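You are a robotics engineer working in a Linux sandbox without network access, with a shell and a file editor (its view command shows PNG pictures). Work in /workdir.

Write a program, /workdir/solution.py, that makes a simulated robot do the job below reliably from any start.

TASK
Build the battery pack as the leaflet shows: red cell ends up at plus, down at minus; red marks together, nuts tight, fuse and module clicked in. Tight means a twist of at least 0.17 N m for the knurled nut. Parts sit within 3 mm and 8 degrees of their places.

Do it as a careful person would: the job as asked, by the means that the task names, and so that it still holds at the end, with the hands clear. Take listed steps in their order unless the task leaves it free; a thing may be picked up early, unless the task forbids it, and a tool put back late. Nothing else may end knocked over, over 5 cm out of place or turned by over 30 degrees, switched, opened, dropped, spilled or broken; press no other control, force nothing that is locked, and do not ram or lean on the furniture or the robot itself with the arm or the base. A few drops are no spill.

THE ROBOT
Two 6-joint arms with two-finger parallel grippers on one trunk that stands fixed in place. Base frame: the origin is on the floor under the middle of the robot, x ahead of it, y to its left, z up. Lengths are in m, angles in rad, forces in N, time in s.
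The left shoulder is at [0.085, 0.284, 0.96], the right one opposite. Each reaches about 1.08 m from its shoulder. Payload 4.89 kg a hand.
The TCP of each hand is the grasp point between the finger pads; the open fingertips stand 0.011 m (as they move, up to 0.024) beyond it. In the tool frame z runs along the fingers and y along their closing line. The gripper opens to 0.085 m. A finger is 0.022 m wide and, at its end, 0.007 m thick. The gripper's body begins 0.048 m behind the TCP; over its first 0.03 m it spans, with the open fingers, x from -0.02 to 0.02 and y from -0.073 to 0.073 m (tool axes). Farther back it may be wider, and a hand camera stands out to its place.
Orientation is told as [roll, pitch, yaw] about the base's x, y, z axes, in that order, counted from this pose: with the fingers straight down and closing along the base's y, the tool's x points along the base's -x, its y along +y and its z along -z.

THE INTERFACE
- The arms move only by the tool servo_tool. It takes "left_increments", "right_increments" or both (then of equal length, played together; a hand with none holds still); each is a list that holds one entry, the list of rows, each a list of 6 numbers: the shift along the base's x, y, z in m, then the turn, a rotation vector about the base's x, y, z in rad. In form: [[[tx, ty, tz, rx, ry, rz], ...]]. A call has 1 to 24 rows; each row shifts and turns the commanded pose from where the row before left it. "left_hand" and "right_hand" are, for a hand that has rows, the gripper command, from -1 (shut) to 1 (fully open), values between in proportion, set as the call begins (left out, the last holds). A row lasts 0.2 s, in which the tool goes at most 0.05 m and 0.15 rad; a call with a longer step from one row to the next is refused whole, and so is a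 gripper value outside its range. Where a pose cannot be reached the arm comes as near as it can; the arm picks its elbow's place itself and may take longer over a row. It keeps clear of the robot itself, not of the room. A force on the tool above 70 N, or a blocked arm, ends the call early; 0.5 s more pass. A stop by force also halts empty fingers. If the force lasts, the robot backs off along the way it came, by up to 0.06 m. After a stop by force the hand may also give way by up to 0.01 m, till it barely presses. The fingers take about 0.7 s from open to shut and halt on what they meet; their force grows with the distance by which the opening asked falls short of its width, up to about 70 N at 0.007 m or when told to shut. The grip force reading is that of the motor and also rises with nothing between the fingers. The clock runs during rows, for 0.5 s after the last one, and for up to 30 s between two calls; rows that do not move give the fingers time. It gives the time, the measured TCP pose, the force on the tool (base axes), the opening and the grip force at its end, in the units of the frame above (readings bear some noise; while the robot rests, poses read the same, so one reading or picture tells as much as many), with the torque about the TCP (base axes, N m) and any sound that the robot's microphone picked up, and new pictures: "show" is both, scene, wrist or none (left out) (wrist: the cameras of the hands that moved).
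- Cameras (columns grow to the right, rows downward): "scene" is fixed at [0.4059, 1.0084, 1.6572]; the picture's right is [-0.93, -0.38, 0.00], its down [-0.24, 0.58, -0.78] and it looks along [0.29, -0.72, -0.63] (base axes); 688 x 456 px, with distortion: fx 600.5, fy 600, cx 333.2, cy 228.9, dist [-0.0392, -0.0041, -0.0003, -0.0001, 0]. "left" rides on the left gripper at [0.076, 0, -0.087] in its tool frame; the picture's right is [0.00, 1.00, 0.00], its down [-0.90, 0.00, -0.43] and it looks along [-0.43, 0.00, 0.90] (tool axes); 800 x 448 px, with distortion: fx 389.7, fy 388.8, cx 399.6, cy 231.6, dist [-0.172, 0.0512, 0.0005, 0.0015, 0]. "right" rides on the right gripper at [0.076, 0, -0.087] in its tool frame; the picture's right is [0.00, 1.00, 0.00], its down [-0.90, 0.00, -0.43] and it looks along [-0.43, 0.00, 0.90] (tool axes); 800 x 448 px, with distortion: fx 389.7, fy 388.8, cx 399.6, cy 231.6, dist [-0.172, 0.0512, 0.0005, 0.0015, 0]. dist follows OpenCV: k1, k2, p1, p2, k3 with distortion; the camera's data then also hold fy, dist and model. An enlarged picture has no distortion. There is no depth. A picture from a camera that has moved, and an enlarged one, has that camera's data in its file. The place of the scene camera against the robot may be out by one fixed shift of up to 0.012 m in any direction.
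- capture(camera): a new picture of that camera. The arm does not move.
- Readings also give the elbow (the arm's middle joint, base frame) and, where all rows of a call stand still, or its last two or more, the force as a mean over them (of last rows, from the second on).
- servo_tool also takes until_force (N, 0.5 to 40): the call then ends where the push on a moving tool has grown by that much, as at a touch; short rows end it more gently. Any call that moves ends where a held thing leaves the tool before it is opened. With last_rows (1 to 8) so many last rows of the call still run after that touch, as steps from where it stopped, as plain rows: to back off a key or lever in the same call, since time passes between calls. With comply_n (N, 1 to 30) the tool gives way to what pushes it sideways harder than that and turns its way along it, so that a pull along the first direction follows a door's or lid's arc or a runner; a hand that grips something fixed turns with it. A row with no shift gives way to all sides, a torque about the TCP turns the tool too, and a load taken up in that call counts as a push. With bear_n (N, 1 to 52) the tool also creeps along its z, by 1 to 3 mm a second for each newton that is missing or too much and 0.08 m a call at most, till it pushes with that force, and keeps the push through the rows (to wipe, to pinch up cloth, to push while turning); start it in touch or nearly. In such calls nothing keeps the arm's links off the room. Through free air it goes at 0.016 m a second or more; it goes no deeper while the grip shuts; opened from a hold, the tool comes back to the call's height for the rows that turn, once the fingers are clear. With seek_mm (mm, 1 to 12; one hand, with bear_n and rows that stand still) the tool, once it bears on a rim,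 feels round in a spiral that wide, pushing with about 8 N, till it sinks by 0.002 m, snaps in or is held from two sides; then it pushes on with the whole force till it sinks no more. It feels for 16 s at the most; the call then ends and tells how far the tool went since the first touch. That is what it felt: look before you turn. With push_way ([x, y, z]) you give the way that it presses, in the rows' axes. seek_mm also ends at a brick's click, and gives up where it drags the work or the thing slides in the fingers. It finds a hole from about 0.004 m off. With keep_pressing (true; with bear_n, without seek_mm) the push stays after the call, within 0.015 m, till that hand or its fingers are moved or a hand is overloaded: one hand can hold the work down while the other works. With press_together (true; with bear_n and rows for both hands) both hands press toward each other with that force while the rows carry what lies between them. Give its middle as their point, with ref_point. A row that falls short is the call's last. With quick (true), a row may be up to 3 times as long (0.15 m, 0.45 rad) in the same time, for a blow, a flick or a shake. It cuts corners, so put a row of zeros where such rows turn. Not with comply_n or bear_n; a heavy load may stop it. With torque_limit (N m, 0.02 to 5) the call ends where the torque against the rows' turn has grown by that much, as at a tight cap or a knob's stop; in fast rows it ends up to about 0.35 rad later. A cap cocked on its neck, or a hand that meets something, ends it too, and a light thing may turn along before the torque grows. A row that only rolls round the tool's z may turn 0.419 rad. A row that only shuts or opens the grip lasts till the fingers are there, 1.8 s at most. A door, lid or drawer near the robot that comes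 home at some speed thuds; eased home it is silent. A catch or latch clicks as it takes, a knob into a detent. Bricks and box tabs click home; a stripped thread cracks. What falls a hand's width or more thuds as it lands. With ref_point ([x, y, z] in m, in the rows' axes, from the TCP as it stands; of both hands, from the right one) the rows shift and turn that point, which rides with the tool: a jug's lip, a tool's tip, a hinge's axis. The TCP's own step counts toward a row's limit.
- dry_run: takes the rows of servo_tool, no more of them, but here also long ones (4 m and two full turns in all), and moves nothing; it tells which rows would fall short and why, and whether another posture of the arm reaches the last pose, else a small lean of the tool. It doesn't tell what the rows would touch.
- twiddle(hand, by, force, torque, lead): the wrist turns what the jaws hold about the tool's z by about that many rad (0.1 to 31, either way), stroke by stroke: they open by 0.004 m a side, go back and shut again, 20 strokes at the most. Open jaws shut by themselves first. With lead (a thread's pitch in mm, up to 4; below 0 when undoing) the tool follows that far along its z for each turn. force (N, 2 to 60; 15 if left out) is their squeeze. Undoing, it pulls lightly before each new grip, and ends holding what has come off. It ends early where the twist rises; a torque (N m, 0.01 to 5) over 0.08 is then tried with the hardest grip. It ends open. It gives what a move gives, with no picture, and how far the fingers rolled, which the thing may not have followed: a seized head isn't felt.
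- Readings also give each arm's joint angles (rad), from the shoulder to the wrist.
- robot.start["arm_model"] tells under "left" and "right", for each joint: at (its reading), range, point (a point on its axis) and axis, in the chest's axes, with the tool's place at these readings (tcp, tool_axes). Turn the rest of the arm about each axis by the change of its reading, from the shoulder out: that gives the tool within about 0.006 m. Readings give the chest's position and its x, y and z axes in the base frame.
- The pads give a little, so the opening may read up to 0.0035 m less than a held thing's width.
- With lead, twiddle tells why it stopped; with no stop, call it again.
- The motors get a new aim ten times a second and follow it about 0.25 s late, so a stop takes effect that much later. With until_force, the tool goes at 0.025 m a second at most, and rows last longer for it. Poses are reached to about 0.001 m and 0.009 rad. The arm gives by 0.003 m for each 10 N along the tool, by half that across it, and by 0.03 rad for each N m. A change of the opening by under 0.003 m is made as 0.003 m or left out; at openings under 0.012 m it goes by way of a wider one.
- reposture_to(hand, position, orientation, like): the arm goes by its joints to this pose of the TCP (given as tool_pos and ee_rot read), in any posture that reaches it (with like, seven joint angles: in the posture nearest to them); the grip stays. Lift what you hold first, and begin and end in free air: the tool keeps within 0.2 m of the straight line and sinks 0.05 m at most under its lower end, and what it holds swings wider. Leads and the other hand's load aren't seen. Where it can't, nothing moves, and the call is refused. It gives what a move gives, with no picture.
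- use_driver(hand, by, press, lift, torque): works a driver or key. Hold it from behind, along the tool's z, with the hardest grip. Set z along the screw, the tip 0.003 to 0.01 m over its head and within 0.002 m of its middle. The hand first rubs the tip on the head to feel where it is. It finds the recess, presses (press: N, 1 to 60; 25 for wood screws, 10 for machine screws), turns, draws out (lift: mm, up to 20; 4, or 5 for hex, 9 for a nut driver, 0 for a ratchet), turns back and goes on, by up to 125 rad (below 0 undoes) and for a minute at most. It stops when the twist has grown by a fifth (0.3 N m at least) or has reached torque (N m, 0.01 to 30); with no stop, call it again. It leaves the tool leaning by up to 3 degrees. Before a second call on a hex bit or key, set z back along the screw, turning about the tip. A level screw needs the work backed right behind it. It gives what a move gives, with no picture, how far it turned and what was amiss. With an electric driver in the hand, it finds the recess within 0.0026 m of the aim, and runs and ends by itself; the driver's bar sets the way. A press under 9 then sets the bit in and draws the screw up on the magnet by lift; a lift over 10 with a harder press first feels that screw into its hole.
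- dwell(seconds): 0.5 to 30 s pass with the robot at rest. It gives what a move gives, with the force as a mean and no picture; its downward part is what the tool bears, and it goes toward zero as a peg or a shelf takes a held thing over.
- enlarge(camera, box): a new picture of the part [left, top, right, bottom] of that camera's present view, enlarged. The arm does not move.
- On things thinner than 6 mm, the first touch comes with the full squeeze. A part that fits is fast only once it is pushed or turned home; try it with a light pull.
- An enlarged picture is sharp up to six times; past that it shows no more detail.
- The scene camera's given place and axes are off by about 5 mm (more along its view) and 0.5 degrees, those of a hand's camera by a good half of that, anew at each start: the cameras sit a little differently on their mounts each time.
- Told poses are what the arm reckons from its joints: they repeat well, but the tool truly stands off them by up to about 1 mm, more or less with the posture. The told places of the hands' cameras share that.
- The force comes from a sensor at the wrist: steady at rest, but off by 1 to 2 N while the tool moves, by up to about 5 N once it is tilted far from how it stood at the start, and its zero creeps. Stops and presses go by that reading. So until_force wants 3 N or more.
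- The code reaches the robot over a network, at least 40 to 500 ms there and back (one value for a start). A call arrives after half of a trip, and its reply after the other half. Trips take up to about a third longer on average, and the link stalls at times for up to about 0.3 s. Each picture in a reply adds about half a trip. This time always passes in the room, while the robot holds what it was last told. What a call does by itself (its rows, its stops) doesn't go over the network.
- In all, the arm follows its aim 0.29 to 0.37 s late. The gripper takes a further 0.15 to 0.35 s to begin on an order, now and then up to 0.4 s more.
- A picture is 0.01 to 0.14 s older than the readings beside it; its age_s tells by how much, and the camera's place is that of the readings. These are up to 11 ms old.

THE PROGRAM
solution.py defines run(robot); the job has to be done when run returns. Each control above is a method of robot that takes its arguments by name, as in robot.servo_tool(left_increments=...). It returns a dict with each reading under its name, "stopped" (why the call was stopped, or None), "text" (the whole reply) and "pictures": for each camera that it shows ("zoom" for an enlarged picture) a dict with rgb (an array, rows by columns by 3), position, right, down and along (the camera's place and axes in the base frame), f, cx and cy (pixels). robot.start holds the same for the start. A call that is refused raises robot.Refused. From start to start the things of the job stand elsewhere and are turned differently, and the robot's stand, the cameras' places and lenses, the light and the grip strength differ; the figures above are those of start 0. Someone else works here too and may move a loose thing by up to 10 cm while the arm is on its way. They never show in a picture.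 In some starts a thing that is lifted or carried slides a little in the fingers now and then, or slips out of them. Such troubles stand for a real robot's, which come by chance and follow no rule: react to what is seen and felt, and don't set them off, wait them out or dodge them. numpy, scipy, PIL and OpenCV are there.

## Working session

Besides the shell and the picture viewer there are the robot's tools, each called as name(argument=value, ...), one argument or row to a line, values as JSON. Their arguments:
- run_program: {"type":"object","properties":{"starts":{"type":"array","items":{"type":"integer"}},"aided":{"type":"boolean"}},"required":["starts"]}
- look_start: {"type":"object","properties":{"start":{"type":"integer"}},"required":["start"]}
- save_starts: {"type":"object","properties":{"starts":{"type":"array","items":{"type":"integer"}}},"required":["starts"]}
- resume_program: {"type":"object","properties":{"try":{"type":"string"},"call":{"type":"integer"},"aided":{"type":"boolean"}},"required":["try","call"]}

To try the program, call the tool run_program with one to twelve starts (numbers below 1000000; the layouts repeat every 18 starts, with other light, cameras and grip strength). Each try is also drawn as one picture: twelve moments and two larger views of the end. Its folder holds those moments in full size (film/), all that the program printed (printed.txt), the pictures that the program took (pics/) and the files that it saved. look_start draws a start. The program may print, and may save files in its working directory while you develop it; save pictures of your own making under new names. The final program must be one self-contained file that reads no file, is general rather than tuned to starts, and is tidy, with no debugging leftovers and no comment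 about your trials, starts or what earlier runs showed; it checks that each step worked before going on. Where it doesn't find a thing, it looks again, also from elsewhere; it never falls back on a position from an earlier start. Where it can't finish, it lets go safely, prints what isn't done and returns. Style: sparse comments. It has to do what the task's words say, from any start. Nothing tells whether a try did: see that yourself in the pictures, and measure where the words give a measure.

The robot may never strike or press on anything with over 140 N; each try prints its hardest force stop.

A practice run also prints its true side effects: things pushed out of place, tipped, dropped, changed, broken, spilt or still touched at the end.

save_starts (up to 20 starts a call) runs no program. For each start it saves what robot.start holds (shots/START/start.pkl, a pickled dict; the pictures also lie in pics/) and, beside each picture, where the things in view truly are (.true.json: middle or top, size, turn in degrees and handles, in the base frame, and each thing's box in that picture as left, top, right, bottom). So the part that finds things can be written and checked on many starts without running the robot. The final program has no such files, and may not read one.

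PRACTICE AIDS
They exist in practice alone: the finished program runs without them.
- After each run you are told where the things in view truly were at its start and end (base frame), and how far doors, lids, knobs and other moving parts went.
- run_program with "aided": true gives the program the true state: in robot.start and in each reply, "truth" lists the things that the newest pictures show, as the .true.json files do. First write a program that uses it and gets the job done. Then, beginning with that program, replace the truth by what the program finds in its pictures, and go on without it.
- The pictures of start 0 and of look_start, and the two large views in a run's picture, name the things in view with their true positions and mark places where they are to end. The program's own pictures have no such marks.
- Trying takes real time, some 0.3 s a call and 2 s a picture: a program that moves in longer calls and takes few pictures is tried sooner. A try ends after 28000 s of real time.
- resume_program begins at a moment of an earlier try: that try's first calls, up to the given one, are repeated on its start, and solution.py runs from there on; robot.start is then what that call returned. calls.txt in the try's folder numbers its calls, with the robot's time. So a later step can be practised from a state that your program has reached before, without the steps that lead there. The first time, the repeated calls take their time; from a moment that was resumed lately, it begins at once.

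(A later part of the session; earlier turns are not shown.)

View /workdir/shots/0/pics/000_scene.png

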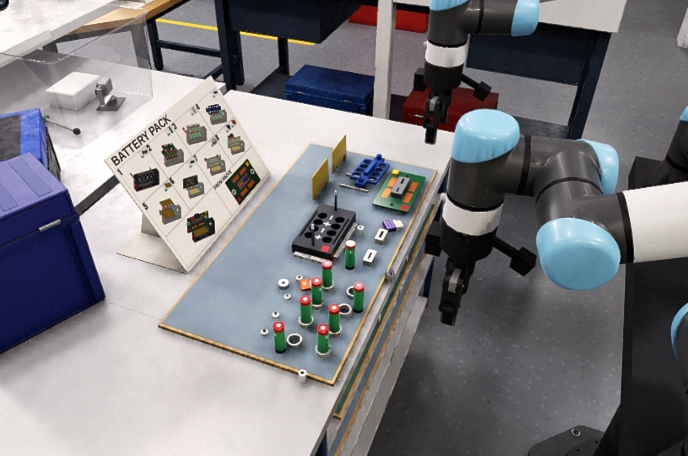

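```bash
cd /workdir; python3 -c "
from PIL import Image
for g in range(3):
    W=Image.new('RGB',(688*3,456*2))
    for i in range(6):
        W.paste(Image.open(f'shots/{g*6+i}/pics/000_scene.png'),((i%3)*688,(i//3)*456))
    W.save(f'pics/m{g}.png')
"
python3 -c "
import json,pickle
for s in range(18):
    print('---',s)
    d=pickle.load(open(f'shots/{s}/start.pkl','rb'))
    print(d['left_tool_pos'],d['right_tool_pos'],d['left_ee_rot'],d['right_ee_rot'],d['chest position'],d['pictures']['scene']['position'])
    seen={}
    for c in ['scene','left','right']:
        for t in json.load(open(f'shots/{s}/pics/000_{c}.true.json'))['things']:
            seen[(t['name'],tuple(t['centre']))]=t
    for k in sorted(seen):
        t=seen[k]; print('  ',t['name'],t['centre'],t['size'],t['yaw'],t['tilt'],t['foot_top_z'],{a:b for a,b in t.items() if a not in('name','centre','size','yaw','tilt','foot_top_z','box')})
"
```

```text
--- 0
[0.4733, 0.3595, 1.0051] [0.6196, -0.0843, 1.0285] [0.0, 0.0, 0.0] [0.0, 0.002, 0.0] [-0.0001, -0.0, 0.96] [0.4059 1.0084 1.6572]
   battery cell [0.677, 0.211, 0.785] [0.021, 0.021, 0.07] 82.0 0 [0.75, 0.82] {}
   battery cell [0.7, 0.285, 0.785] [0.021, 0.021, 0.07] -90.0 0 [0.75, 0.82] {}
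   battery cell [0.7, 0.34, 0.785] [0.021, 0.021, 0.07] -115.0 0 [0.75, 0.82] {}
   battery cell [0.738, 0.097, 0.785] [0.021, 0.021, 0.07] -156.0 0 [0.75, 0.82] {}
   battery cell [0.76, 0.175, 0.785] [0.021, 0.021, 0.07] -90.0 0 [0.75, 0.82] {}
   battery cell [0.76, 0.23, 0.785] [0.021, 0.021, 0.07] -115.0 0 [0.75, 0.82] {}
   battery cell [0.76, 0.285, 0.785] [0.021, 0.021, 0.07] -65.0 0 [0.75, 0.82] {}
   battery cell [0.778, 0.365, 0.785] [0.021, 0.021, 0.07] 163.0 0 [0.75, 0.82] {}
   cell spacer [0.819, -0.269, 0.766] [0.16, 0.074, 0.02] -92.0 4 [0.75, 0.782] {}
   contact plate [0.718, -0.21, 0.768] [0.164, 0.094, 0.02] -90.0 0 [0.758, 0.778] {}
   knurled nut [0.648, 0.089, 0.752] [0.023, 0.023, 0.012] 131.0 43 [0.737, 0.768] {}
   knurled nut [0.847, 0.207, 0.756] [0.023, 0.023, 0.012] -17.0 0 [0.75, 0.762] {}
   nylon sleeve [0.712, 0.409, 0.753] [0.015, 0.015, 0.026] 157.0 0 [0.74, 0.766] {}
   nylon sleeve [0.754, -0.013, 0.763] [0.015, 0.015, 0.026] 175.0 0 [0.75, 0.776] {}
   side guard [0.911, -0.275, 0.788] [0.1, 0.003, 0.07] -90.0 2 [0.753, 0.823] {}
   side guard [0.911, -0.145, 0.788] [0.1, 0.003, 0.07] -90.0 2 [0.753, 0.823] {}
--- 1
[0.5537, 0.4017, 1.049] [0.5347, -0.1699, 1.0675] [0.0, 0.0, 0.0] [0.0, 0.0, -0.002] [0.0001, -0.0001, 0.96] [ 0.3815 -0.2236  2.0896]
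   battery cell [0.65, 0.18, 0.785] [0.021, 0.021, 0.07] -65.0 0 [0.75, 0.82] {}
   battery cell [0.65, 0.235, 0.785] [0.021, 0.021, 0.07] -90.0 0 [0.75, 0.82] {}
   battery cell [0.65, 0.29, 0.785] [0.021, 0.021, 0.07] -115.0 0 [0.75, 0.82] {}
   battery cell [0.661, 0.101, 0.785] [0.021, 0.021, 0.07] 94.0 0 [0.75, 0.82] {}
   battery cell [0.69, 0.318, 0.785] [0.021, 0.021, 0.07] 18.0 0 [0.75, 0.82] {}
   battery cell [0.698, 0.154, 0.785] [0.021, 0.021, 0.07] 18.0 0 [0.75, 0.82] {}
   battery cell [0.701, 0.052, 0.785] [0.021, 0.021, 0.07] -103.0 0 [0.75, 0.82] {}
   battery cell [0.742, 0.233, 0.785] [0.021, 0.021, 0.07] 113.0 0 [0.75, 0.82] {}
   cell spacer [0.785, -0.26, 0.768] [0.16, 0.074, 0.02] -90.0 0 [0.758, 0.778] {}
   contact plate [0.668, -0.26, 0.768] [0.164, 0.094, 0.02] -90.0 0 [0.758, 0.778] {}
   knurled nut [0.607, 0.226, 0.756] [0.023, 0.023, 0.012] 121.0 0 [0.75, 0.762] {}
   knurled nut [0.659, 0.051, 0.756] [0.023, 0.023, 0.012] -125.0 0 [0.75, 0.762] {}
   nylon sleeve [0.613, 0.311, 0.763] [0.015, 0.015, 0.026] 61.0 0 [0.75, 0.776] {}
   nylon sleeve [0.718, 0.104, 0.763] [0.015, 0.015, 0.026] -92.0 0 [0.75, 0.776] {}
   side guard [0.861, -0.325, 0.788] [0.1, 0.003, 0.07] -90.0 2 [0.753, 0.823] {}
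   side guard [0.861, -0.195, 0.788] [0.1, 0.003, 0.07] -90.0 2 [0.753, 0.823] {}
--- 2
[0.6387, 0.2333, 0.9973] [0.5632, -0.2463, 1.0759] [0.0, -0.002, 0.005] [0.0, 0.0, 0.0] [0.0002, -0.0, 0.9597] [ 0.5448 -0.8431  1.4452]
   battery cell [0.608, 0.167, 0.785] [0.021, 0.021, 0.07] 22.0 0 [0.75, 0.82] {}
   battery cell [0.629, -0.006, 0.785] [0.021, 0.021, 0.07] -61.0 0 [0.75, 0.82] {}
   battery cell [0.636, 0.05, 0.785] [0.021, 0.021, 0.07] -148.0 0 [0.75, 0.82] {}
   battery cell [0.644, 0.228, 0.785] [0.021, 0.021, 0.07] -25.0 0 [0.75, 0.82] {}
   battery cell [0.678, 0.025, 0.785] [0.021, 0.021, 0.07] -13.0 0 [0.75, 0.82] {}
   battery cell [0.71, 0.08, 0.785] [0.021, 0.021, 0.07] -115.0 0 [0.75, 0.82] {}
   battery cell [0.71, 0.135, 0.785] [0.021, 0.021, 0.07] -65.0 0 [0.75, 0.82] {}
   battery cell [0.74, 0.184, 0.785] [0.021, 0.021, 0.07] -148.0 0 [0.75, 0.82] {}
   cell spacer [0.792, -0.345, 0.768] [0.16, 0.074, 0.02] 99.0 0 [0.758, 0.778] {}
   contact plate [0.654, -0.358, 0.768] [0.164, 0.094, 0.02] -77.0 0 [0.758, 0.778] {}
   knurled nut [0.614, 0.097, 0.756] [0.023, 0.023, 0.012] 149.0 0 [0.75, 0.762] {}
   knurled nut [0.823, 0.192, 0.756] [0.023, 0.023, 0.012] -75.0 0 [0.75, 0.762] {}
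   nylon sleeve [0.615, -0.133, 0.763] [0.015, 0.015, 0.026] -169.0 0 [0.75, 0.776] {}
   nylon sleeve [0.809, 0.248, 0.763] [0.015, 0.015, 0.026] 133.0 0 [0.75, 0.776] {}
   side guard [0.861, -0.425, 0.788] [0.1, 0.003, 0.07] -90.0 2 [0.753, 0.823] {}
   side guard [0.861, -0.295, 0.788] [0.1, 0.003, 0.07] -90.0 2 [0.753, 0.823] {}
--- 3
[0.5406, 0.4143, 1.0709] [0.6189, -0.1629, 1.0517] [0.0, 0.002, 0.0] [0.002, 0.0, -0.003] [0.0, -0.0001, 0.96] [0.5695 0.5779 1.6532]
   battery cell [0.656, 0.376, 0.785] [0.021, 0.021, 0.07] 0.0 0 [0.75, 0.82] {}
   battery cell [0.7, 0.28, 0.785] [0.021, 0.021, 0.07] -65.0 0 [0.75, 0.82] {}
   battery cell [0.7, 0.335, 0.785] [0.021, 0.021, 0.07] -90.0 0 [0.75, 0.82] {}
   battery cell [0.721, 0.242, 0.785] [0.021, 0.021, 0.07] 178.0 0 [0.75, 0.82] {}
   battery cell [0.759, 0.197, 0.785] [0.021, 0.021, 0.07] -74.0 0 [0.75, 0.82] {}
   battery cell [0.76, 0.28, 0.785] [0.021, 0.021, 0.07] -115.0 0 [0.75, 0.82] {}
   battery cell [0.76, 0.335, 0.785] [0.021, 0.021, 0.07] -65.0 0 [0.75, 0.82] {}
   battery cell [0.771, 0.426, 0.785] [0.021, 0.021, 0.07] -10.0 0 [0.75, 0.82] {}
   cell spacer [0.835, -0.16, 0.768] [0.16, 0.074, 0.02] -90.0 0 [0.758, 0.778] {}
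   contact plate [0.715, -0.128, 0.768] [0.164, 0.094, 0.02] 99.0 0 [0.758, 0.778] {}
   knurled nut [0.706, 0.156, 0.756] [0.023, 0.023, 0.012] -162.0 0 [0.75, 0.762] {}
   knurled nut [0.882, 0.47, 0.751] [0.023, 0.023, 0.012] 177.0 90 [0.737, 0.765] {}
   nylon sleeve [0.656, 0.17, 0.763] [0.015, 0.015, 0.026] -146.0 0 [0.75, 0.776] {}
   nylon sleeve [0.866, 0.358, 0.763] [0.015, 0.015, 0.026] 37.0 0 [0.75, 0.776] {}
   side guard [0.911, -0.225, 0.788] [0.1, 0.003, 0.07] -90.0 1 [0.753, 0.823] {}
   side guard [0.911, -0.095, 0.788] [0.1, 0.003, 0.07] -90.0 1 [0.753, 0.823] {}
--- 4
[0.5185, 0.3157, 1.0006] [0.6302, -0.1737, 0.9991] [0.0, 0.0, 0.002] [0.0, 0.0, 0.002] [-0.0, -0.0001, 0.96] [ 0.1686 -0.6545  1.752 ]
   battery cell [0.607, 0.26, 0.785] [0.021, 0.021, 0.07] -117.0 0 [0.75, 0.82] {}
   battery cell [0.65, 0.23, 0.785] [0.021, 0.021, 0.07] -65.0 0 [0.75, 0.82] {}
   battery cell [0.679, 0.288, 0.785] [0.021, 0.021, 0.07] -31.0 0 [0.75, 0.82] {}
   battery cell [0.688, 0.075, 0.785] [0.021, 0.021, 0.07] 123.0 0 [0.75, 0.82] {}
   battery cell [0.71, 0.175, 0.785] [0.021, 0.021, 0.07] -90.0 0 [0.75, 0.82] {}
   battery cell [0.71, 0.23, 0.785] [0.021, 0.021, 0.07] -115.0 0 [0.75, 0.82] {}
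   battery cell [0.71, 0.285, 0.785] [0.021, 0.021, 0.07] -65.0 0 [0.75, 0.82] {}
   battery cell [0.743, 0.345, 0.785] [0.021, 0.021, 0.07] 109.0 0 [0.75, 0.82] {}
   cell spacer [0.785, -0.21, 0.768] [0.16, 0.074, 0.02] -90.0 0 [0.758, 0.778] {}
   contact plate [0.668, -0.21, 0.768] [0.164, 0.094, 0.02] -90.0 0 [0.758, 0.778] {}
   knurled nut [0.612, 0.393, 0.756] [0.023, 0.023, 0.012] 150.0 0 [0.75, 0.762] {}
   knurled nut [0.664, 0.15, 0.756] [0.023, 0.023, 0.012] 83.0 0 [0.75, 0.762] {}
   nylon sleeve [0.619, 0.045, 0.763] [0.015, 0.015, 0.026] 128.0 0 [0.75, 0.776] {}
   nylon sleeve [0.676, 0.341, 0.763] [0.015, 0.015, 0.026] 47.0 0 [0.75, 0.776] {}
   side guard [0.861, -0.275, 0.788] [0.1, 0.003, 0.07] -90.0 2 [0.753, 0.823] {}
   side guard [0.861, -0.145, 0.788] [0.1, 0.003, 0.07] -90.0 2 [0.753, 0.823] {}
--- 5
[0.6694, 0.3183, 0.9964] [0.5425, -0.1407, 1.0842] [0.0, -0.002, 0.0] [0.0, 0.0, 0.0] [0.0001, -0.0001, 0.9601] [ 0.5987 -0.5796  1.6131]
   battery cell [0.614, 0.248, 0.785] [0.021, 0.021, 0.07] 162.0 0 [0.75, 0.82] {}
   battery cell [0.672, 0.221, 0.785] [0.021, 0.021, 0.07] 43.0 0 [0.75, 0.82] {}
   battery cell [0.681, 0.347, 0.785] [0.021, 0.021, 0.07] 86.0 0 [0.75, 0.82] {}
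   battery cell [0.687, 0.087, 0.785] [0.021, 0.021, 0.07] 106.0 0 [0.75, 0.82] {}
   battery cell [0.71, 0.125, 0.785] [0.021, 0.021, 0.07] -90.0 0 [0.75, 0.82] {}
   battery cell [0.734, 0.167, 0.785] [0.021, 0.021, 0.07] -95.0 0 [0.75, 0.82] {}
   battery cell [0.735, 0.241, 0.785] [0.021, 0.021, 0.07] 88.0 0 [0.75, 0.82] {}
   battery cell [0.736, 0.292, 0.785] [0.021, 0.021, 0.07] 125.0 0 [0.75, 0.82] {}
   cell spacer [0.785, -0.26, 0.768] [0.16, 0.074, 0.02] -90.0 0 [0.758, 0.778] {}
   contact plate [0.678, -0.229, 0.768] [0.164, 0.094, 0.02] 86.0 0 [0.758, 0.778] {}
   knurled nut [0.598, 0.175, 0.752] [0.023, 0.023, 0.012] -162.0 43 [0.738, 0.766] {}
   knurled nut [0.702, 0.038, 0.756] [0.023, 0.023, 0.012] 22.0 0 [0.75, 0.762] {}
   nylon sleeve [0.613, 0.067, 0.763] [0.015, 0.015, 0.026] 24.0 0 [0.75, 0.776] {}
   nylon sleeve [0.828, 0.18, 0.763] [0.015, 0.015, 0.026] 24.0 0 [0.75, 0.776] {}
   side guard [0.861, -0.325, 0.788] [0.1, 0.003, 0.07] -90.0 2 [0.753, 0.823] {}
   side guard [0.861, -0.195, 0.788] [0.1, 0.003, 0.07] -90.0 2 [0.753, 0.823] {}
--- 6
[0.5175, 0.4978, 1.0012] [0.554, -0.087, 1.0863] [0.0, -0.002, 0.0] [0.002, 0.0, 0.0] [-0.0, 0.0, 0.9601] [0.5482 0.6489 1.6474]
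   battery cell [0.659, 0.332, 0.785] [0.021, 0.021, 0.07] 163.0 0 [0.75, 0.82] {}
   battery cell [0.659, 0.485, 0.75] [0.021, 0.021, 0.07] 0.0 90 [0.736, 0.765] {}
   battery cell [0.671, 0.28, 0.785] [0.021, 0.021, 0.07] -176.0 0 [0.75, 0.82] {}
   battery cell [0.7, 0.225, 0.785] [0.021, 0.021, 0.07] -115.0 0 [0.75, 0.82] {}
   battery cell [0.744, 0.425, 0.785] [0.021, 0.021, 0.07] -31.0 0 [0.75, 0.82] {}
   battery cell [0.76, 0.28, 0.785] [0.021, 0.021, 0.07] -115.0 0 [0.75, 0.82] {}
   battery cell [0.766, 0.359, 0.785] [0.021, 0.021, 0.07] 86.0 0 [0.75, 0.82] {}
   battery cell [0.782, 0.181, 0.785] [0.021, 0.021, 0.07] -2.0 0 [0.75, 0.82] {}
   cell spacer [0.835, -0.16, 0.768] [0.16, 0.074, 0.02] -90.0 0 [0.758, 0.778] {}
   contact plate [0.718, -0.16, 0.768] [0.164, 0.094, 0.02] -90.0 0 [0.758, 0.778] {}
   knurled nut [0.718, -0.043, 0.756] [0.023, 0.023, 0.012] 105.0 0 [0.75, 0.762] {}
   knurled nut [0.811, 0.331, 0.759] [0.023, 0.023, 0.012] 62.0 18 [0.749, 0.77] {}
   nylon sleeve [0.744, 0.163, 0.763] [0.015, 0.015, 0.026] -58.0 0 [0.75, 0.776] {}
   nylon sleeve [0.87, 0.227, 0.763] [0.015, 0.015, 0.026] 92.0 0 [0.75, 0.776] {}
   side guard [0.911, -0.225, 0.788] [0.1, 0.003, 0.07] -90.0 2 [0.753, 0.823] {}
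   side guard [0.911, -0.095, 0.788] [0.1, 0.003, 0.07] -90.0 2 [0.753, 0.823] {}
--- 7
[0.5465, 0.3788, 1.0025] [0.6211, -0.1362, 1.0695] [0.002, 0.002, -0.005] [0.0, 0.0, 0.0] [0.0001, -0.0, 0.96] [0.5327 0.6191 1.5838]
   battery cell [0.658, 0.161, 0.785] [0.021, 0.021, 0.07] -166.0 0 [0.75, 0.82] {}
   battery cell [0.664, 0.263, 0.785] [0.021, 0.021, 0.07] -4.0 0 [0.75, 0.82] {}
   battery cell [0.7, 0.285, 0.785] [0.021, 0.021, 0.07] -90.0 0 [0.75, 0.82] {}
   battery cell [0.722, 0.435, 0.75] [0.021, 0.021, 0.07] -2.0 90 [0.738, 0.763] {}
   battery cell [0.76, 0.175, 0.785] [0.021, 0.021, 0.07] -90.0 0 [0.75, 0.82] {}
   battery cell [0.76, 0.23, 0.785] [0.021, 0.021, 0.07] -115.0 0 [0.75, 0.82] {}
   battery cell [0.76, 0.285, 0.785] [0.021, 0.021, 0.07] -65.0 0 [0.75, 0.82] {}
   battery cell [0.76, 0.34, 0.785] [0.021, 0.021, 0.07] -90.0 0 [0.75, 0.82] {}
   cell spacer [0.835, -0.21, 0.768] [0.16, 0.074, 0.02] -90.0 0 [0.758, 0.778] {}
   contact plate [0.718, -0.21, 0.768] [0.164, 0.094, 0.02] -90.0 0 [0.758, 0.778] {}
   knurled nut [0.657, 0.389, 0.756] [0.023, 0.023, 0.012] -154.0 0 [0.75, 0.762] {}
   knurled nut [0.664, 0.021, 0.756] [0.023, 0.023, 0.012] 83.0 0 [0.75, 0.762] {}
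   nylon sleeve [0.717, 0.245, 0.763] [0.015, 0.015, 0.026] 161.0 0 [0.75, 0.776] {}
   nylon sleeve [0.842, 0.364, 0.763] [0.015, 0.015, 0.026] 110.0 0 [0.75, 0.776] {}
   side guard [0.911, -0.275, 0.788] [0.1, 0.003, 0.07] -90.0 2 [0.753, 0.823] {}
   side guard [0.911, -0.145, 0.788] [0.1, 0.003, 0.07] -90.0 2 [0.753, 0.823] {}
--- 8
[0.5267, 0.3731, 1.0569] [0.5394, -0.1514, 1.0124] [0.003, -0.002, -0.005] [0.002, -0.002, 0.002] [0.0001, 0.0, 0.9598] [ 0.4337 -0.7051  1.4024]
   battery cell [0.624, 0.319, 0.785] [0.021, 0.021, 0.07] -131.0 0 [0.75, 0.82] {}
   battery cell [0.65, 0.235, 0.785] [0.021, 0.021, 0.07] -90.0 0 [0.75, 0.82] {}
   battery cell [0.657, 0.152, 0.785] [0.021, 0.021, 0.07] -90.0 0 [0.75, 0.82] {}
   battery cell [0.674, 0.082, 0.785] [0.021, 0.021, 0.07] 6.0 0 [0.75, 0.82] {}
   battery cell [0.71, 0.235, 0.785] [0.021, 0.021, 0.07] -65.0 0 [0.75, 0.82] {}
   battery cell [0.735, 0.112, 0.785] [0.021, 0.021, 0.07] 139.0 0 [0.75, 0.82] {}
   battery cell [0.735, 0.28, 0.785] [0.021, 0.021, 0.07] -123.0 0 [0.75, 0.82] {}
   battery cell [0.742, 0.175, 0.785] [0.021, 0.021, 0.07] 118.0 0 [0.75, 0.82] {}
   cell spacer [0.785, -0.26, 0.768] [0.16, 0.074, 0.02] -90.0 0 [0.758, 0.778] {}
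   contact plate [0.668, -0.26, 0.768] [0.164, 0.094, 0.02] -90.0 0 [0.758, 0.778] {}
   knurled nut [0.627, 0.065, 0.756] [0.023, 0.023, 0.012] -137.0 0 [0.75, 0.762] {}
   knurled nut [0.677, -0.01, 0.756] [0.023, 0.023, 0.012] -67.0 0 [0.75, 0.762] {}
   nylon sleeve [0.684, 0.338, 0.763] [0.015, 0.015, 0.026] 141.0 0 [0.75, 0.776] {}
   nylon sleeve [0.79, 0.158, 0.757] [0.015, 0.015, 0.026] -153.0 90 [0.748, 0.766] {}
   side guard [0.861, -0.325, 0.788] [0.1, 0.003, 0.07] -90.0 2 [0.753, 0.823] {}
   side guard [0.861, -0.195, 0.788] [0.1, 0.003, 0.07] -90.0 2 [0.753, 0.823] {}
--- 9
[0.5506, 0.2961, 1.086] [0.5477, -0.1182, 1.009] [0.0, 0.0, 0.0] [0.0, 0.0, 0.0] [-0.0, -0.0, 0.96] [ 0.5528 -0.6807  1.4593]
   battery cell [0.618, 0.028, 0.785] [0.021, 0.021, 0.07] 158.0 0 [0.75, 0.82] {}
   battery cell [0.65, 0.18, 0.785] [0.021, 0.021, 0.07] -65.0 0 [0.75, 0.82] {}
   battery cell [0.65, 0.235, 0.785] [0.021, 0.021, 0.07] -90.0 0 [0.75, 0.82] {}
   battery cell [0.65, 0.29, 0.785] [0.021, 0.021, 0.07] -115.0 0 [0.75, 0.82] {}
   battery cell [0.702, 0.085, 0.785] [0.021, 0.021, 0.07] -45.0 0 [0.75, 0.82] {}
   battery cell [0.71, 0.18, 0.785] [0.021, 0.021, 0.07] -115.0 0 [0.75, 0.82] {}
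   battery cell [0.71, 0.235, 0.785] [0.021, 0.021, 0.07] -65.0 0 [0.75, 0.82] {}
   battery cell [0.71, 0.29, 0.785] [0.021, 0.021, 0.07] -90.0 0 [0.75, 0.82] {}
   cell spacer [0.785, -0.26, 0.768] [0.16, 0.074, 0.02] -90.0 0 [0.758, 0.778] {}
   contact plate [0.668, -0.26, 0.768] [0.164, 0.094, 0.02] -90.0 0 [0.758, 0.778] {}
   knurled nut [0.607, 0.237, 0.756] [0.023, 0.023, 0.012] 159.0 0 [0.75, 0.762] {}
   knurled nut [0.779, 0.346, 0.756] [0.023, 0.023, 0.012] -70.0 0 [0.75, 0.762] {}
   nylon sleeve [0.697, 0.337, 0.763] [0.015, 0.015, 0.026] -147.0 0 [0.75, 0.776] {}
   nylon sleeve [0.807, 0.277, 0.763] [0.015, 0.015, 0.026] 59.0 0 [0.75, 0.776] {}
   side guard [0.861, -0.325, 0.788] [0.1, 0.003, 0.07] -90.0 2 [0.753, 0.823] {}
   side guard [0.861, -0.195, 0.788] [0.1, 0.003, 0.07] -90.0 2 [0.753, 0.823] {}
--- 10
[0.5235, 0.3035, 1.004] [0.5324, -0.175, 1.0362] [-0.002, -0.002, 0.0] [0.0, 0.0, 0.0] [0.0001, 0.0002, 0.9599] [0.5398 0.5113 1.664 ]
   battery cell [0.624, 0.18, 0.785] [0.021, 0.021, 0.07] 2.0 0 [0.75, 0.82] {}
   battery cell [0.63, 0.262, 0.785] [0.021, 0.021, 0.07] 26.0 0 [0.75, 0.82] {}
   battery cell [0.641, 0.333, 0.785] [0.021, 0.021, 0.07] -32.0 0 [0.75, 0.82] {}
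   battery cell [0.691, 0.053, 0.785] [0.021, 0.021, 0.07] -12.0 0 [0.75, 0.82] {}
   battery cell [0.71, 0.125, 0.785] [0.021, 0.021, 0.07] -90.0 0 [0.75, 0.82] {}
   battery cell [0.71, 0.18, 0.785] [0.021, 0.021, 0.07] -115.0 0 [0.75, 0.82] {}
   battery cell [0.71, 0.235, 0.785] [0.021, 0.021, 0.07] -65.0 0 [0.75, 0.82] {}
   battery cell [0.736, 0.29, 0.785] [0.021, 0.021, 0.07] -24.0 0 [0.75, 0.82] {}
   cell spacer [0.795, -0.362, 0.763] [0.16, 0.074, 0.02] -84.0 4 [0.748, 0.779] {}
   contact plate [0.668, -0.26, 0.768] [0.164, 0.094, 0.02] -90.0 0 [0.758, 0.778] {}
   knurled nut [0.615, 0.052, 0.756] [0.023, 0.023, 0.012] 156.0 0 [0.75, 0.762] {}
   knurled nut [0.697, -0.009, 0.756] [0.023, 0.023, 0.012] 112.0 0 [0.75, 0.762] {}
   nylon sleeve [0.759, 0.077, 0.763] [0.015, 0.015, 0.026] 133.0 0 [0.75, 0.776] {}
   nylon sleeve [0.803, 0.276, 0.763] [0.015, 0.015, 0.026] 32.0 0 [0.75, 0.776] {}
   side guard [0.861, -0.325, 0.788] [0.1, 0.003, 0.07] -90.0 2 [0.753, 0.823] {}
   side guard [0.861, -0.195, 0.788] [0.1, 0.003, 0.07] -90.0 2 [0.753, 0.823] {}
--- 11
[0.5621, 0.4217, 1.0758] [0.5427, -0.1378, 1.0971] [0.0, 0.0, 0.0] [0.002, 0.002, 0.0] [0.0, 0.0001, 0.96] [0.3392 0.3883 1.6557]
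   battery cell [0.616, 0.245, 0.785] [0.021, 0.021, 0.07] 154.0 0 [0.75, 0.82] {}
   battery cell [0.623, 0.189, 0.785] [0.021, 0.021, 0.07] 62.0 0 [0.75, 0.82] {}
   battery cell [0.65, 0.29, 0.785] [0.021, 0.021, 0.07] -115.0 0 [0.75, 0.82] {}
   battery cell [0.692, 0.162, 0.785] [0.021, 0.021, 0.07] -142.0 0 [0.75, 0.82] {}
   battery cell [0.723, 0.082, 0.785] [0.021, 0.021, 0.07] -101.0 0 [0.75, 0.82] {}
   battery cell [0.724, 0.348, 0.785] [0.021, 0.021, 0.07] -39.0 0 [0.75, 0.82] {}
   battery cell [0.734, 0.219, 0.785] [0.021, 0.021, 0.07] 167.0 0 [0.75, 0.82] {}
   battery cell [0.736, 0.177, 0.785] [0.021, 0.021, 0.07] 134.0 0 [0.75, 0.82] {}
   cell spacer [0.785, -0.26, 0.768] [0.16, 0.074, 0.02] -90.0 0 [0.758, 0.778] {}
   contact plate [0.668, -0.26, 0.768] [0.164, 0.094, 0.02] -90.0 0 [0.758, 0.778] {}
   knurled nut [0.606, 0.071, 0.756] [0.023, 0.023, 0.012] 167.0 0 [0.75, 0.762] {}
   knurled nut [0.815, 0.267, 0.756] [0.023, 0.023, 0.012] 74.0 0 [0.75, 0.762] {}
   nylon sleeve [0.61, 0.303, 0.763] [0.015, 0.015, 0.026] 89.0 0 [0.75, 0.776] {}
   nylon sleeve [0.774, 0.084, 0.763] [0.015, 0.015, 0.026] -24.0 0 [0.75, 0.776] {}
   side guard [0.861, -0.325, 0.788] [0.1, 0.003, 0.07] -90.0 2 [0.753, 0.823] {}
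   side guard [0.861, -0.195, 0.788] [0.1, 0.003, 0.07] -90.0 2 [0.753, 0.823] {}
--- 12
[0.5809, 0.4044, 1.0547] [0.6033, -0.1087, 1.0612] [-0.002, 0.0, 0.0] [0.0, 0.0, -0.002] [-0.0002, 0.0003, 0.96] [0.1875 0.5984 1.3444]
   battery cell [0.608, 0.215, 0.785] [0.021, 0.021, 0.07] 135.0 0 [0.75, 0.82] {}
   battery cell [0.609, 0.301, 0.785] [0.021, 0.021, 0.07] 136.0 0 [0.75, 0.82] {}
   battery cell [0.612, 0.095, 0.785] [0.021, 0.021, 0.07] -133.0 0 [0.75, 0.82] {}
   battery cell [0.65, 0.235, 0.785] [0.021, 0.021, 0.07] -90.0 0 [0.75, 0.82] {}
   battery cell [0.675, 0.3, 0.785] [0.021, 0.021, 0.07] -68.0 0 [0.75, 0.82] {}
   battery cell [0.71, 0.235, 0.785] [0.021, 0.021, 0.07] -65.0 0 [0.75, 0.82] {}
   battery cell [0.748, 0.18, 0.785] [0.021, 0.021, 0.07] 103.0 0 [0.75, 0.82] {}
   battery cell [0.749, 0.131, 0.785] [0.021, 0.021, 0.07] 71.0 0 [0.75, 0.82] {}
   cell spacer [0.785, -0.26, 0.768] [0.16, 0.074, 0.02] -90.0 0 [0.758, 0.778] {}
   contact plate [0.668, -0.26, 0.768] [0.164, 0.094, 0.02] -90.0 0 [0.758, 0.778] {}
   knurled nut [0.733, 0.378, 0.746] [0.023, 0.023, 0.012] -106.0 180 [0.74, 0.752] {}
   knurled nut [0.834, 0.3, 0.756] [0.023, 0.023, 0.012] 118.0 0 [0.75, 0.762] {}
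   nylon sleeve [0.627, 0.003, 0.763] [0.015, 0.015, 0.026] 155.0 0 [0.75, 0.776] {}
   nylon sleeve [0.835, 0.261, 0.763] [0.015, 0.015, 0.026] 30.0 0 [0.75, 0.776] {}
   side guard [0.861, -0.325, 0.788] [0.1, 0.003, 0.07] -90.0 2 [0.753, 0.823] {}
   side guard [0.861, -0.195, 0.788] [0.1, 0.003, 0.07] -90.0 2 [0.753, 0.823] {}
--- 13
[0.5603, 0.4283, 1.033] [0.5542, -0.0848, 1.0326] [0.0, 0.002, 0.002] [0.0, 0.0, 0.0] [-0.0001, -0.0001, 0.9602] [ 0.5451 -0.4645  1.6048]
   battery cell [0.66, 0.322, 0.785] [0.021, 0.021, 0.07] 11.0 0 [0.75, 0.82] {}
   battery cell [0.671, 0.429, 0.785] [0.021, 0.021, 0.07] -108.0 0 [0.75, 0.82] {}
   battery cell [0.7, 0.28, 0.785] [0.021, 0.021, 0.07] -65.0 0 [0.75, 0.82] {}
   battery cell [0.728, 0.201, 0.785] [0.021, 0.021, 0.07] 177.0 0 [0.75, 0.82] {}
   battery cell [0.76, 0.28, 0.785] [0.021, 0.021, 0.07] -115.0 0 [0.75, 0.82] {}
   battery cell [0.76, 0.335, 0.785] [0.021, 0.021, 0.07] -65.0 0 [0.75, 0.82] {}
   battery cell [0.773, 0.43, 0.785] [0.021, 0.021, 0.07] -119.0 0 [0.75, 0.82] {}
   battery cell [0.795, 0.195, 0.785] [0.021, 0.021, 0.07] 96.0 0 [0.75, 0.82] {}
   cell spacer [0.835, -0.16, 0.768] [0.16, 0.074, 0.02] -90.0 0 [0.758, 0.778] {}
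   contact plate [0.698, -0.139, 0.768] [0.164, 0.094, 0.02] -85.0 0 [0.758, 0.778] {}
   knurled nut [0.881, 0.247, 0.756] [0.023, 0.023, 0.012] 106.0 0 [0.75, 0.762] {}
   knurled nut [0.881, 0.311, 0.756] [0.023, 0.023, 0.012] 106.0 0 [0.75, 0.762] {}
   nylon sleeve [0.735, 0.162, 0.763] [0.015, 0.015, 0.026] -159.0 0 [0.75, 0.776] {}
   nylon sleeve [0.741, 0.465, 0.747] [0.015, 0.015, 0.026] 0.0 90 [0.737, 0.758] {}
   side guard [0.911, -0.225, 0.788] [0.1, 0.003, 0.07] -90.0 2 [0.753, 0.823] {}
   side guard [0.911, -0.095, 0.788] [0.1, 0.003, 0.07] -90.0 2 [0.753, 0.823] {}
--- 14
[0.5593, 0.4115, 1.0626] [0.5593, -0.0338, 1.0182] [0.0, 0.0, 0.0] [0.0, -0.002, 0.0] [-0.0, -0.0002, 0.96] [ 0.5891 -0.4126  1.6499]
   battery cell [0.71, 0.392, 0.785] [0.021, 0.021, 0.07] -85.0 0 [0.75, 0.82] {}
   battery cell [0.715, 0.174, 0.785] [0.021, 0.021, 0.07] 4.0 0 [0.75, 0.82] {}
   battery cell [0.75, 0.28, 0.785] [0.021, 0.021, 0.07] -65.0 0 [0.75, 0.82] {}
   battery cell [0.75, 0.335, 0.785] [0.021, 0.021, 0.07] -90.0 0 [0.75, 0.82] {}
   battery cell [0.784, 0.415, 0.785] [0.021, 0.021, 0.07] -2.0 0 [0.75, 0.82] {}
   battery cell [0.787, 0.292, 0.785] [0.021, 0.021, 0.07] 88.0 0 [0.75, 0.82] {}
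   battery cell [0.791, 0.371, 0.785] [0.021, 0.021, 0.07] -35.0 0 [0.75, 0.82] {}
   battery cell [0.84, 0.18, 0.785] [0.021, 0.021, 0.07] 20.0 0 [0.75, 0.82] {}
   cell spacer [0.885, -0.16, 0.768] [0.16, 0.074, 0.02] -90.0 0 [0.758, 0.778] {}
   contact plate [0.771, -0.139, 0.768] [0.164, 0.094, 0.02] -98.0 0 [0.758, 0.778] {}
   knurled nut [0.752, 0.17, 0.756] [0.023, 0.023, 0.012] -9.0 0 [0.75, 0.762] {}
   knurled nut [0.807, 0.253, 0.756] [0.023, 0.023, 0.012] -153.0 0 [0.75, 0.762] {}
   nylon sleeve [0.828, 0.42, 0.763] [0.015, 0.015, 0.026] 60.0 0 [0.75, 0.776] {}
   nylon sleeve [0.921, 0.356, 0.763] [0.015, 0.015, 0.026] 74.0 0 [0.75, 0.776] {}
   side guard [0.961, -0.225, 0.788] [0.1, 0.003, 0.07] -90.0 2 [0.753, 0.823] {}
   side guard [0.961, -0.095, 0.788] [0.1, 0.003, 0.07] -90.0 2 [0.753, 0.823] {}
--- 15
[0.596, 0.449, 1.073] [0.5506, -0.1048, 1.0146] [0.0, 0.0, 0.0] [0.0, 0.0, 0.0] [-0.0001, -0.0002, 0.96] [ 0.7069 -0.6582  1.5261]
   battery cell [0.665, 0.361, 0.785] [0.021, 0.021, 0.07] 32.0 0 [0.75, 0.82] {}
   battery cell [0.676, 0.249, 0.785] [0.021, 0.021, 0.07] -75.0 0 [0.75, 0.82] {}
   battery cell [0.679, 0.2, 0.785] [0.021, 0.021, 0.07] 83.0 0 [0.75, 0.82] {}
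   battery cell [0.727, 0.386, 0.785] [0.021, 0.021, 0.07] -25.0 0 [0.75, 0.82] {}
   battery cell [0.76, 0.28, 0.785] [0.021, 0.021, 0.07] -115.0 0 [0.75, 0.82] {}
   battery cell [0.762, 0.183, 0.785] [0.021, 0.021, 0.07] 2.0 0 [0.75, 0.82] {}
   battery cell [0.765, 0.424, 0.785] [0.021, 0.021, 0.07] 134.0 0 [0.75, 0.82] {}
   battery cell [0.785, 0.347, 0.785] [0.021, 0.021, 0.07] -71.0 0 [0.75, 0.82] {}
   cell spacer [0.825, -0.269, 0.76] [0.16, 0.074, 0.02] 87.0 0 [0.75, 0.77] {}
   contact plate [0.718, -0.16, 0.768] [0.164, 0.094, 0.02] -90.0 0 [0.758, 0.778] {}
   knurled nut [0.753, 0.017, 0.756] [0.023, 0.023, 0.012] 45.0 0 [0.75, 0.762] {}
   knurled nut [0.862, 0.264, 0.756] [0.023, 0.023, 0.012] 104.0 0 [0.75, 0.762] {}
   nylon sleeve [0.666, 0.418, 0.763] [0.015, 0.015, 0.026] 129.0 0 [0.75, 0.776] {}
   nylon sleeve [0.746, 0.097, 0.763] [0.015, 0.015, 0.026] 88.0 0 [0.75, 0.776] {}
   side guard [0.911, -0.225, 0.788] [0.1, 0.003, 0.07] -90.0 2 [0.753, 0.823] {}
   side guard [0.911, -0.095, 0.788] [0.1, 0.003, 0.07] -90.0 2 [0.753, 0.823] {}
--- 16
[0.5193, 0.326, 1.085] [0.5535, -0.0896, 1.0675] [0.0, 0.0, 0.0] [0.0, 0.0, 0.0] [0.0001, -0.0001, 0.96] [ 0.5484 -0.409   1.6218]
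   battery cell [0.709, 0.344, 0.785] [0.021, 0.021, 0.07] 93.0 0 [0.75, 0.82] {}
   battery cell [0.75, 0.225, 0.785] [0.021, 0.021, 0.07] -115.0 0 [0.75, 0.82] {}
   battery cell [0.76, 0.494, 0.75] [0.021, 0.021, 0.07] 1.0 90 [0.736, 0.765] {}
   battery cell [0.764, 0.365, 0.785] [0.021, 0.021, 0.07] -144.0 0 [0.75, 0.82] {}
   battery cell [0.81, 0.28, 0.785] [0.021, 0.021, 0.07] -115.0 0 [0.75, 0.82] {}
   battery cell [0.81, 0.421, 0.785] [0.021, 0.021, 0.07] -145.0 0 [0.75, 0.82] {}
   battery cell [0.833, 0.207, 0.785] [0.021, 0.021, 0.07] -85.0 0 [0.75, 0.82] {}
   battery cell [0.84, 0.371, 0.785] [0.021, 0.021, 0.07] -56.0 0 [0.75, 0.82] {}
   cell spacer [0.885, -0.16, 0.768] [0.16, 0.074, 0.02] -90.0 0 [0.758, 0.778] {}
   contact plate [0.768, -0.16, 0.768] [0.164, 0.094, 0.02] -90.0 0 [0.758, 0.778] {}
   knurled nut [0.714, 0.098, 0.756] [0.023, 0.023, 0.012] 110.0 0 [0.75, 0.762] {}
   knurled nut [0.895, 0.459, 0.751] [0.023, 0.023, 0.012] 47.0 34 [0.737, 0.765] {}
   nylon sleeve [0.711, 0.139, 0.763] [0.015, 0.015, 0.026] -60.0 0 [0.75, 0.776] {}
   nylon sleeve [0.749, 0.075, 0.763] [0.015, 0.015, 0.026] 41.0 0 [0.75, 0.776] {}
   side guard [0.961, -0.225, 0.788] [0.1, 0.003, 0.07] -90.0 2 [0.753, 0.823] {}
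   side guard [0.961, -0.095, 0.788] [0.1, 0.003, 0.07] -90.0 2 [0.753, 0.823] {}
--- 17
[0.5475, 0.2739, 1.0295] [0.5308, -0.1786, 1.0584] [0.0, 0.0, 0.0] [0.0, 0.0, 0.0] [0.0001, 0.0001, 0.9599] [ 0.4116 -0.3419  2.115 ]
   battery cell [0.623, 0.074, 0.785] [0.021, 0.021, 0.07] -111.0 0 [0.75, 0.82] {}
   battery cell [0.648, 0.032, 0.785] [0.021, 0.021, 0.07] 0.0 0 [0.75, 0.82] {}
   battery cell [0.65, 0.185, 0.785] [0.021, 0.021, 0.07] -90.0 0 [0.75, 0.82] {}
   battery cell [0.657, 0.288, 0.785] [0.021, 0.021, 0.07] -55.0 0 [0.75, 0.82] {}
   battery cell [0.704, 0.282, 0.785] [0.021, 0.021, 0.07] -15.0 0 [0.75, 0.82] {}
   battery cell [0.723, 0.16, 0.785] [0.021, 0.021, 0.07] 95.0 0 [0.75, 0.82] {}
   battery cell [0.729, 0.112, 0.785] [0.021, 0.021, 0.07] -45.0 0 [0.75, 0.82] {}
   battery cell [0.734, 0.035, 0.785] [0.021, 0.021, 0.07] 123.0 0 [0.75, 0.82] {}
   cell spacer [0.784, -0.354, 0.767] [0.16, 0.074, 0.02] 86.0 5 [0.75, 0.783] {}
   contact plate [0.668, -0.31, 0.768] [0.164, 0.094, 0.02] -90.0 0 [0.758, 0.778] {}
   knurled nut [0.608, 0.268, 0.756] [0.023, 0.023, 0.012] 165.0 0 [0.75, 0.762] {}
   knurled nut [0.797, 0.311, 0.751] [0.023, 0.023, 0.012] 171.0 90 [0.735, 0.767] {}
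   nylon sleeve [0.61, 0.203, 0.763] [0.015, 0.015, 0.026] 140.0 0 [0.75, 0.776] {}
   nylon sleeve [0.826, 0.059, 0.763] [0.015, 0.015, 0.026] -125.0 0 [0.75, 0.776] {}
   side guard [0.861, -0.375, 0.788] [0.1, 0.003, 0.07] -90.0 2 [0.753, 0.823] {}
   side guard [0.861, -0.245, 0.788] [0.1, 0.003, 0.07] -90.0 2 [0.753, 0.823] {}
```

View /workdir/pics/m0.png

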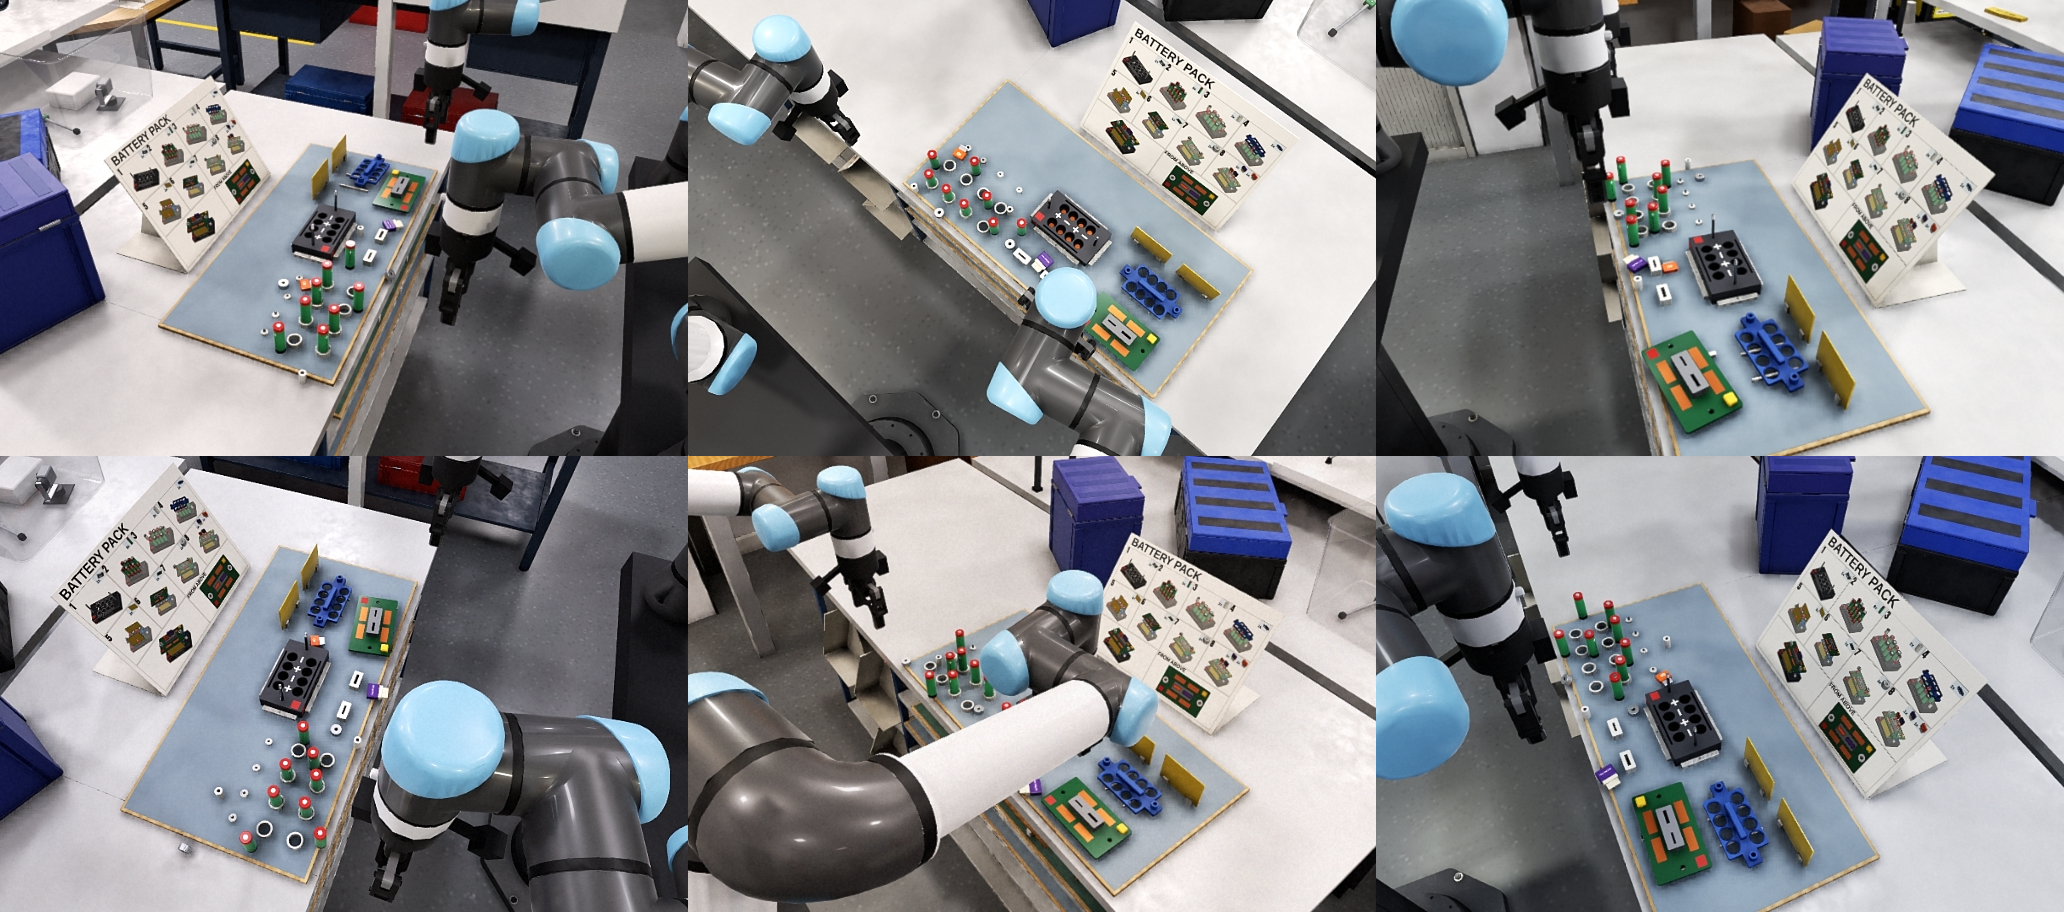

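```bash
cd /workdir; cat > solution.py <<'EOF'
import numpy as np, os
from scipy.spatial.transform import Rotation as Rot
R0=np.diag([-1.,1,-1])
def run(robot):
    print(os.getcwd(), os.listdir('.'))
    st={'r':robot.start}
    def pose(h):
        r=st['r']; return np.array(r[h+'_tool_pos']), Rot.from_euler('xyz',r[h+'_ee_rot'])
    def move(h,p,rpy,**kw):
        p0,q0=pose(h); q=Rot.from_euler('xyz',rpy)
        d=np.array(p)-p0; w=(q*q0.inv()).as_rotvec()
        n=int(max(1,np.ceil(np.linalg.norm(d)/0.045),np.ceil(np.linalg.norm(w)/0.14)))
        rows=[list(d/n)+list(w/n)]*n
        for i in range(0,n,24):
            st['r']=robot.servo_tool(**{h+'_increments':[rows[i:i+24]]},**kw)
        print(st['r']['text'])
    move('left',[0.5,0.45,1.05],[0,0,0])
    move('right',[0.85,0.03,1.03],[0,-0.45,0])
    robot.capture(camera='right')
    for box in ([200,60,600,284],[200,200,600,424],[0,0,800,448]):
        r=robot.enlarge(camera='right',box=box)
        print({k:(v if k!='rgb' else v.shape) for k,v in r['pictures']['zoom'].items()}, r['text'])
    r=robot.enlarge(camera='scene',box=[90,70,290,280])
    print({k:(v if k!='rgb' else v.shape) for k,v in r['pictures']['zoom'].items()})
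EOF
```

```text
(no output)
```

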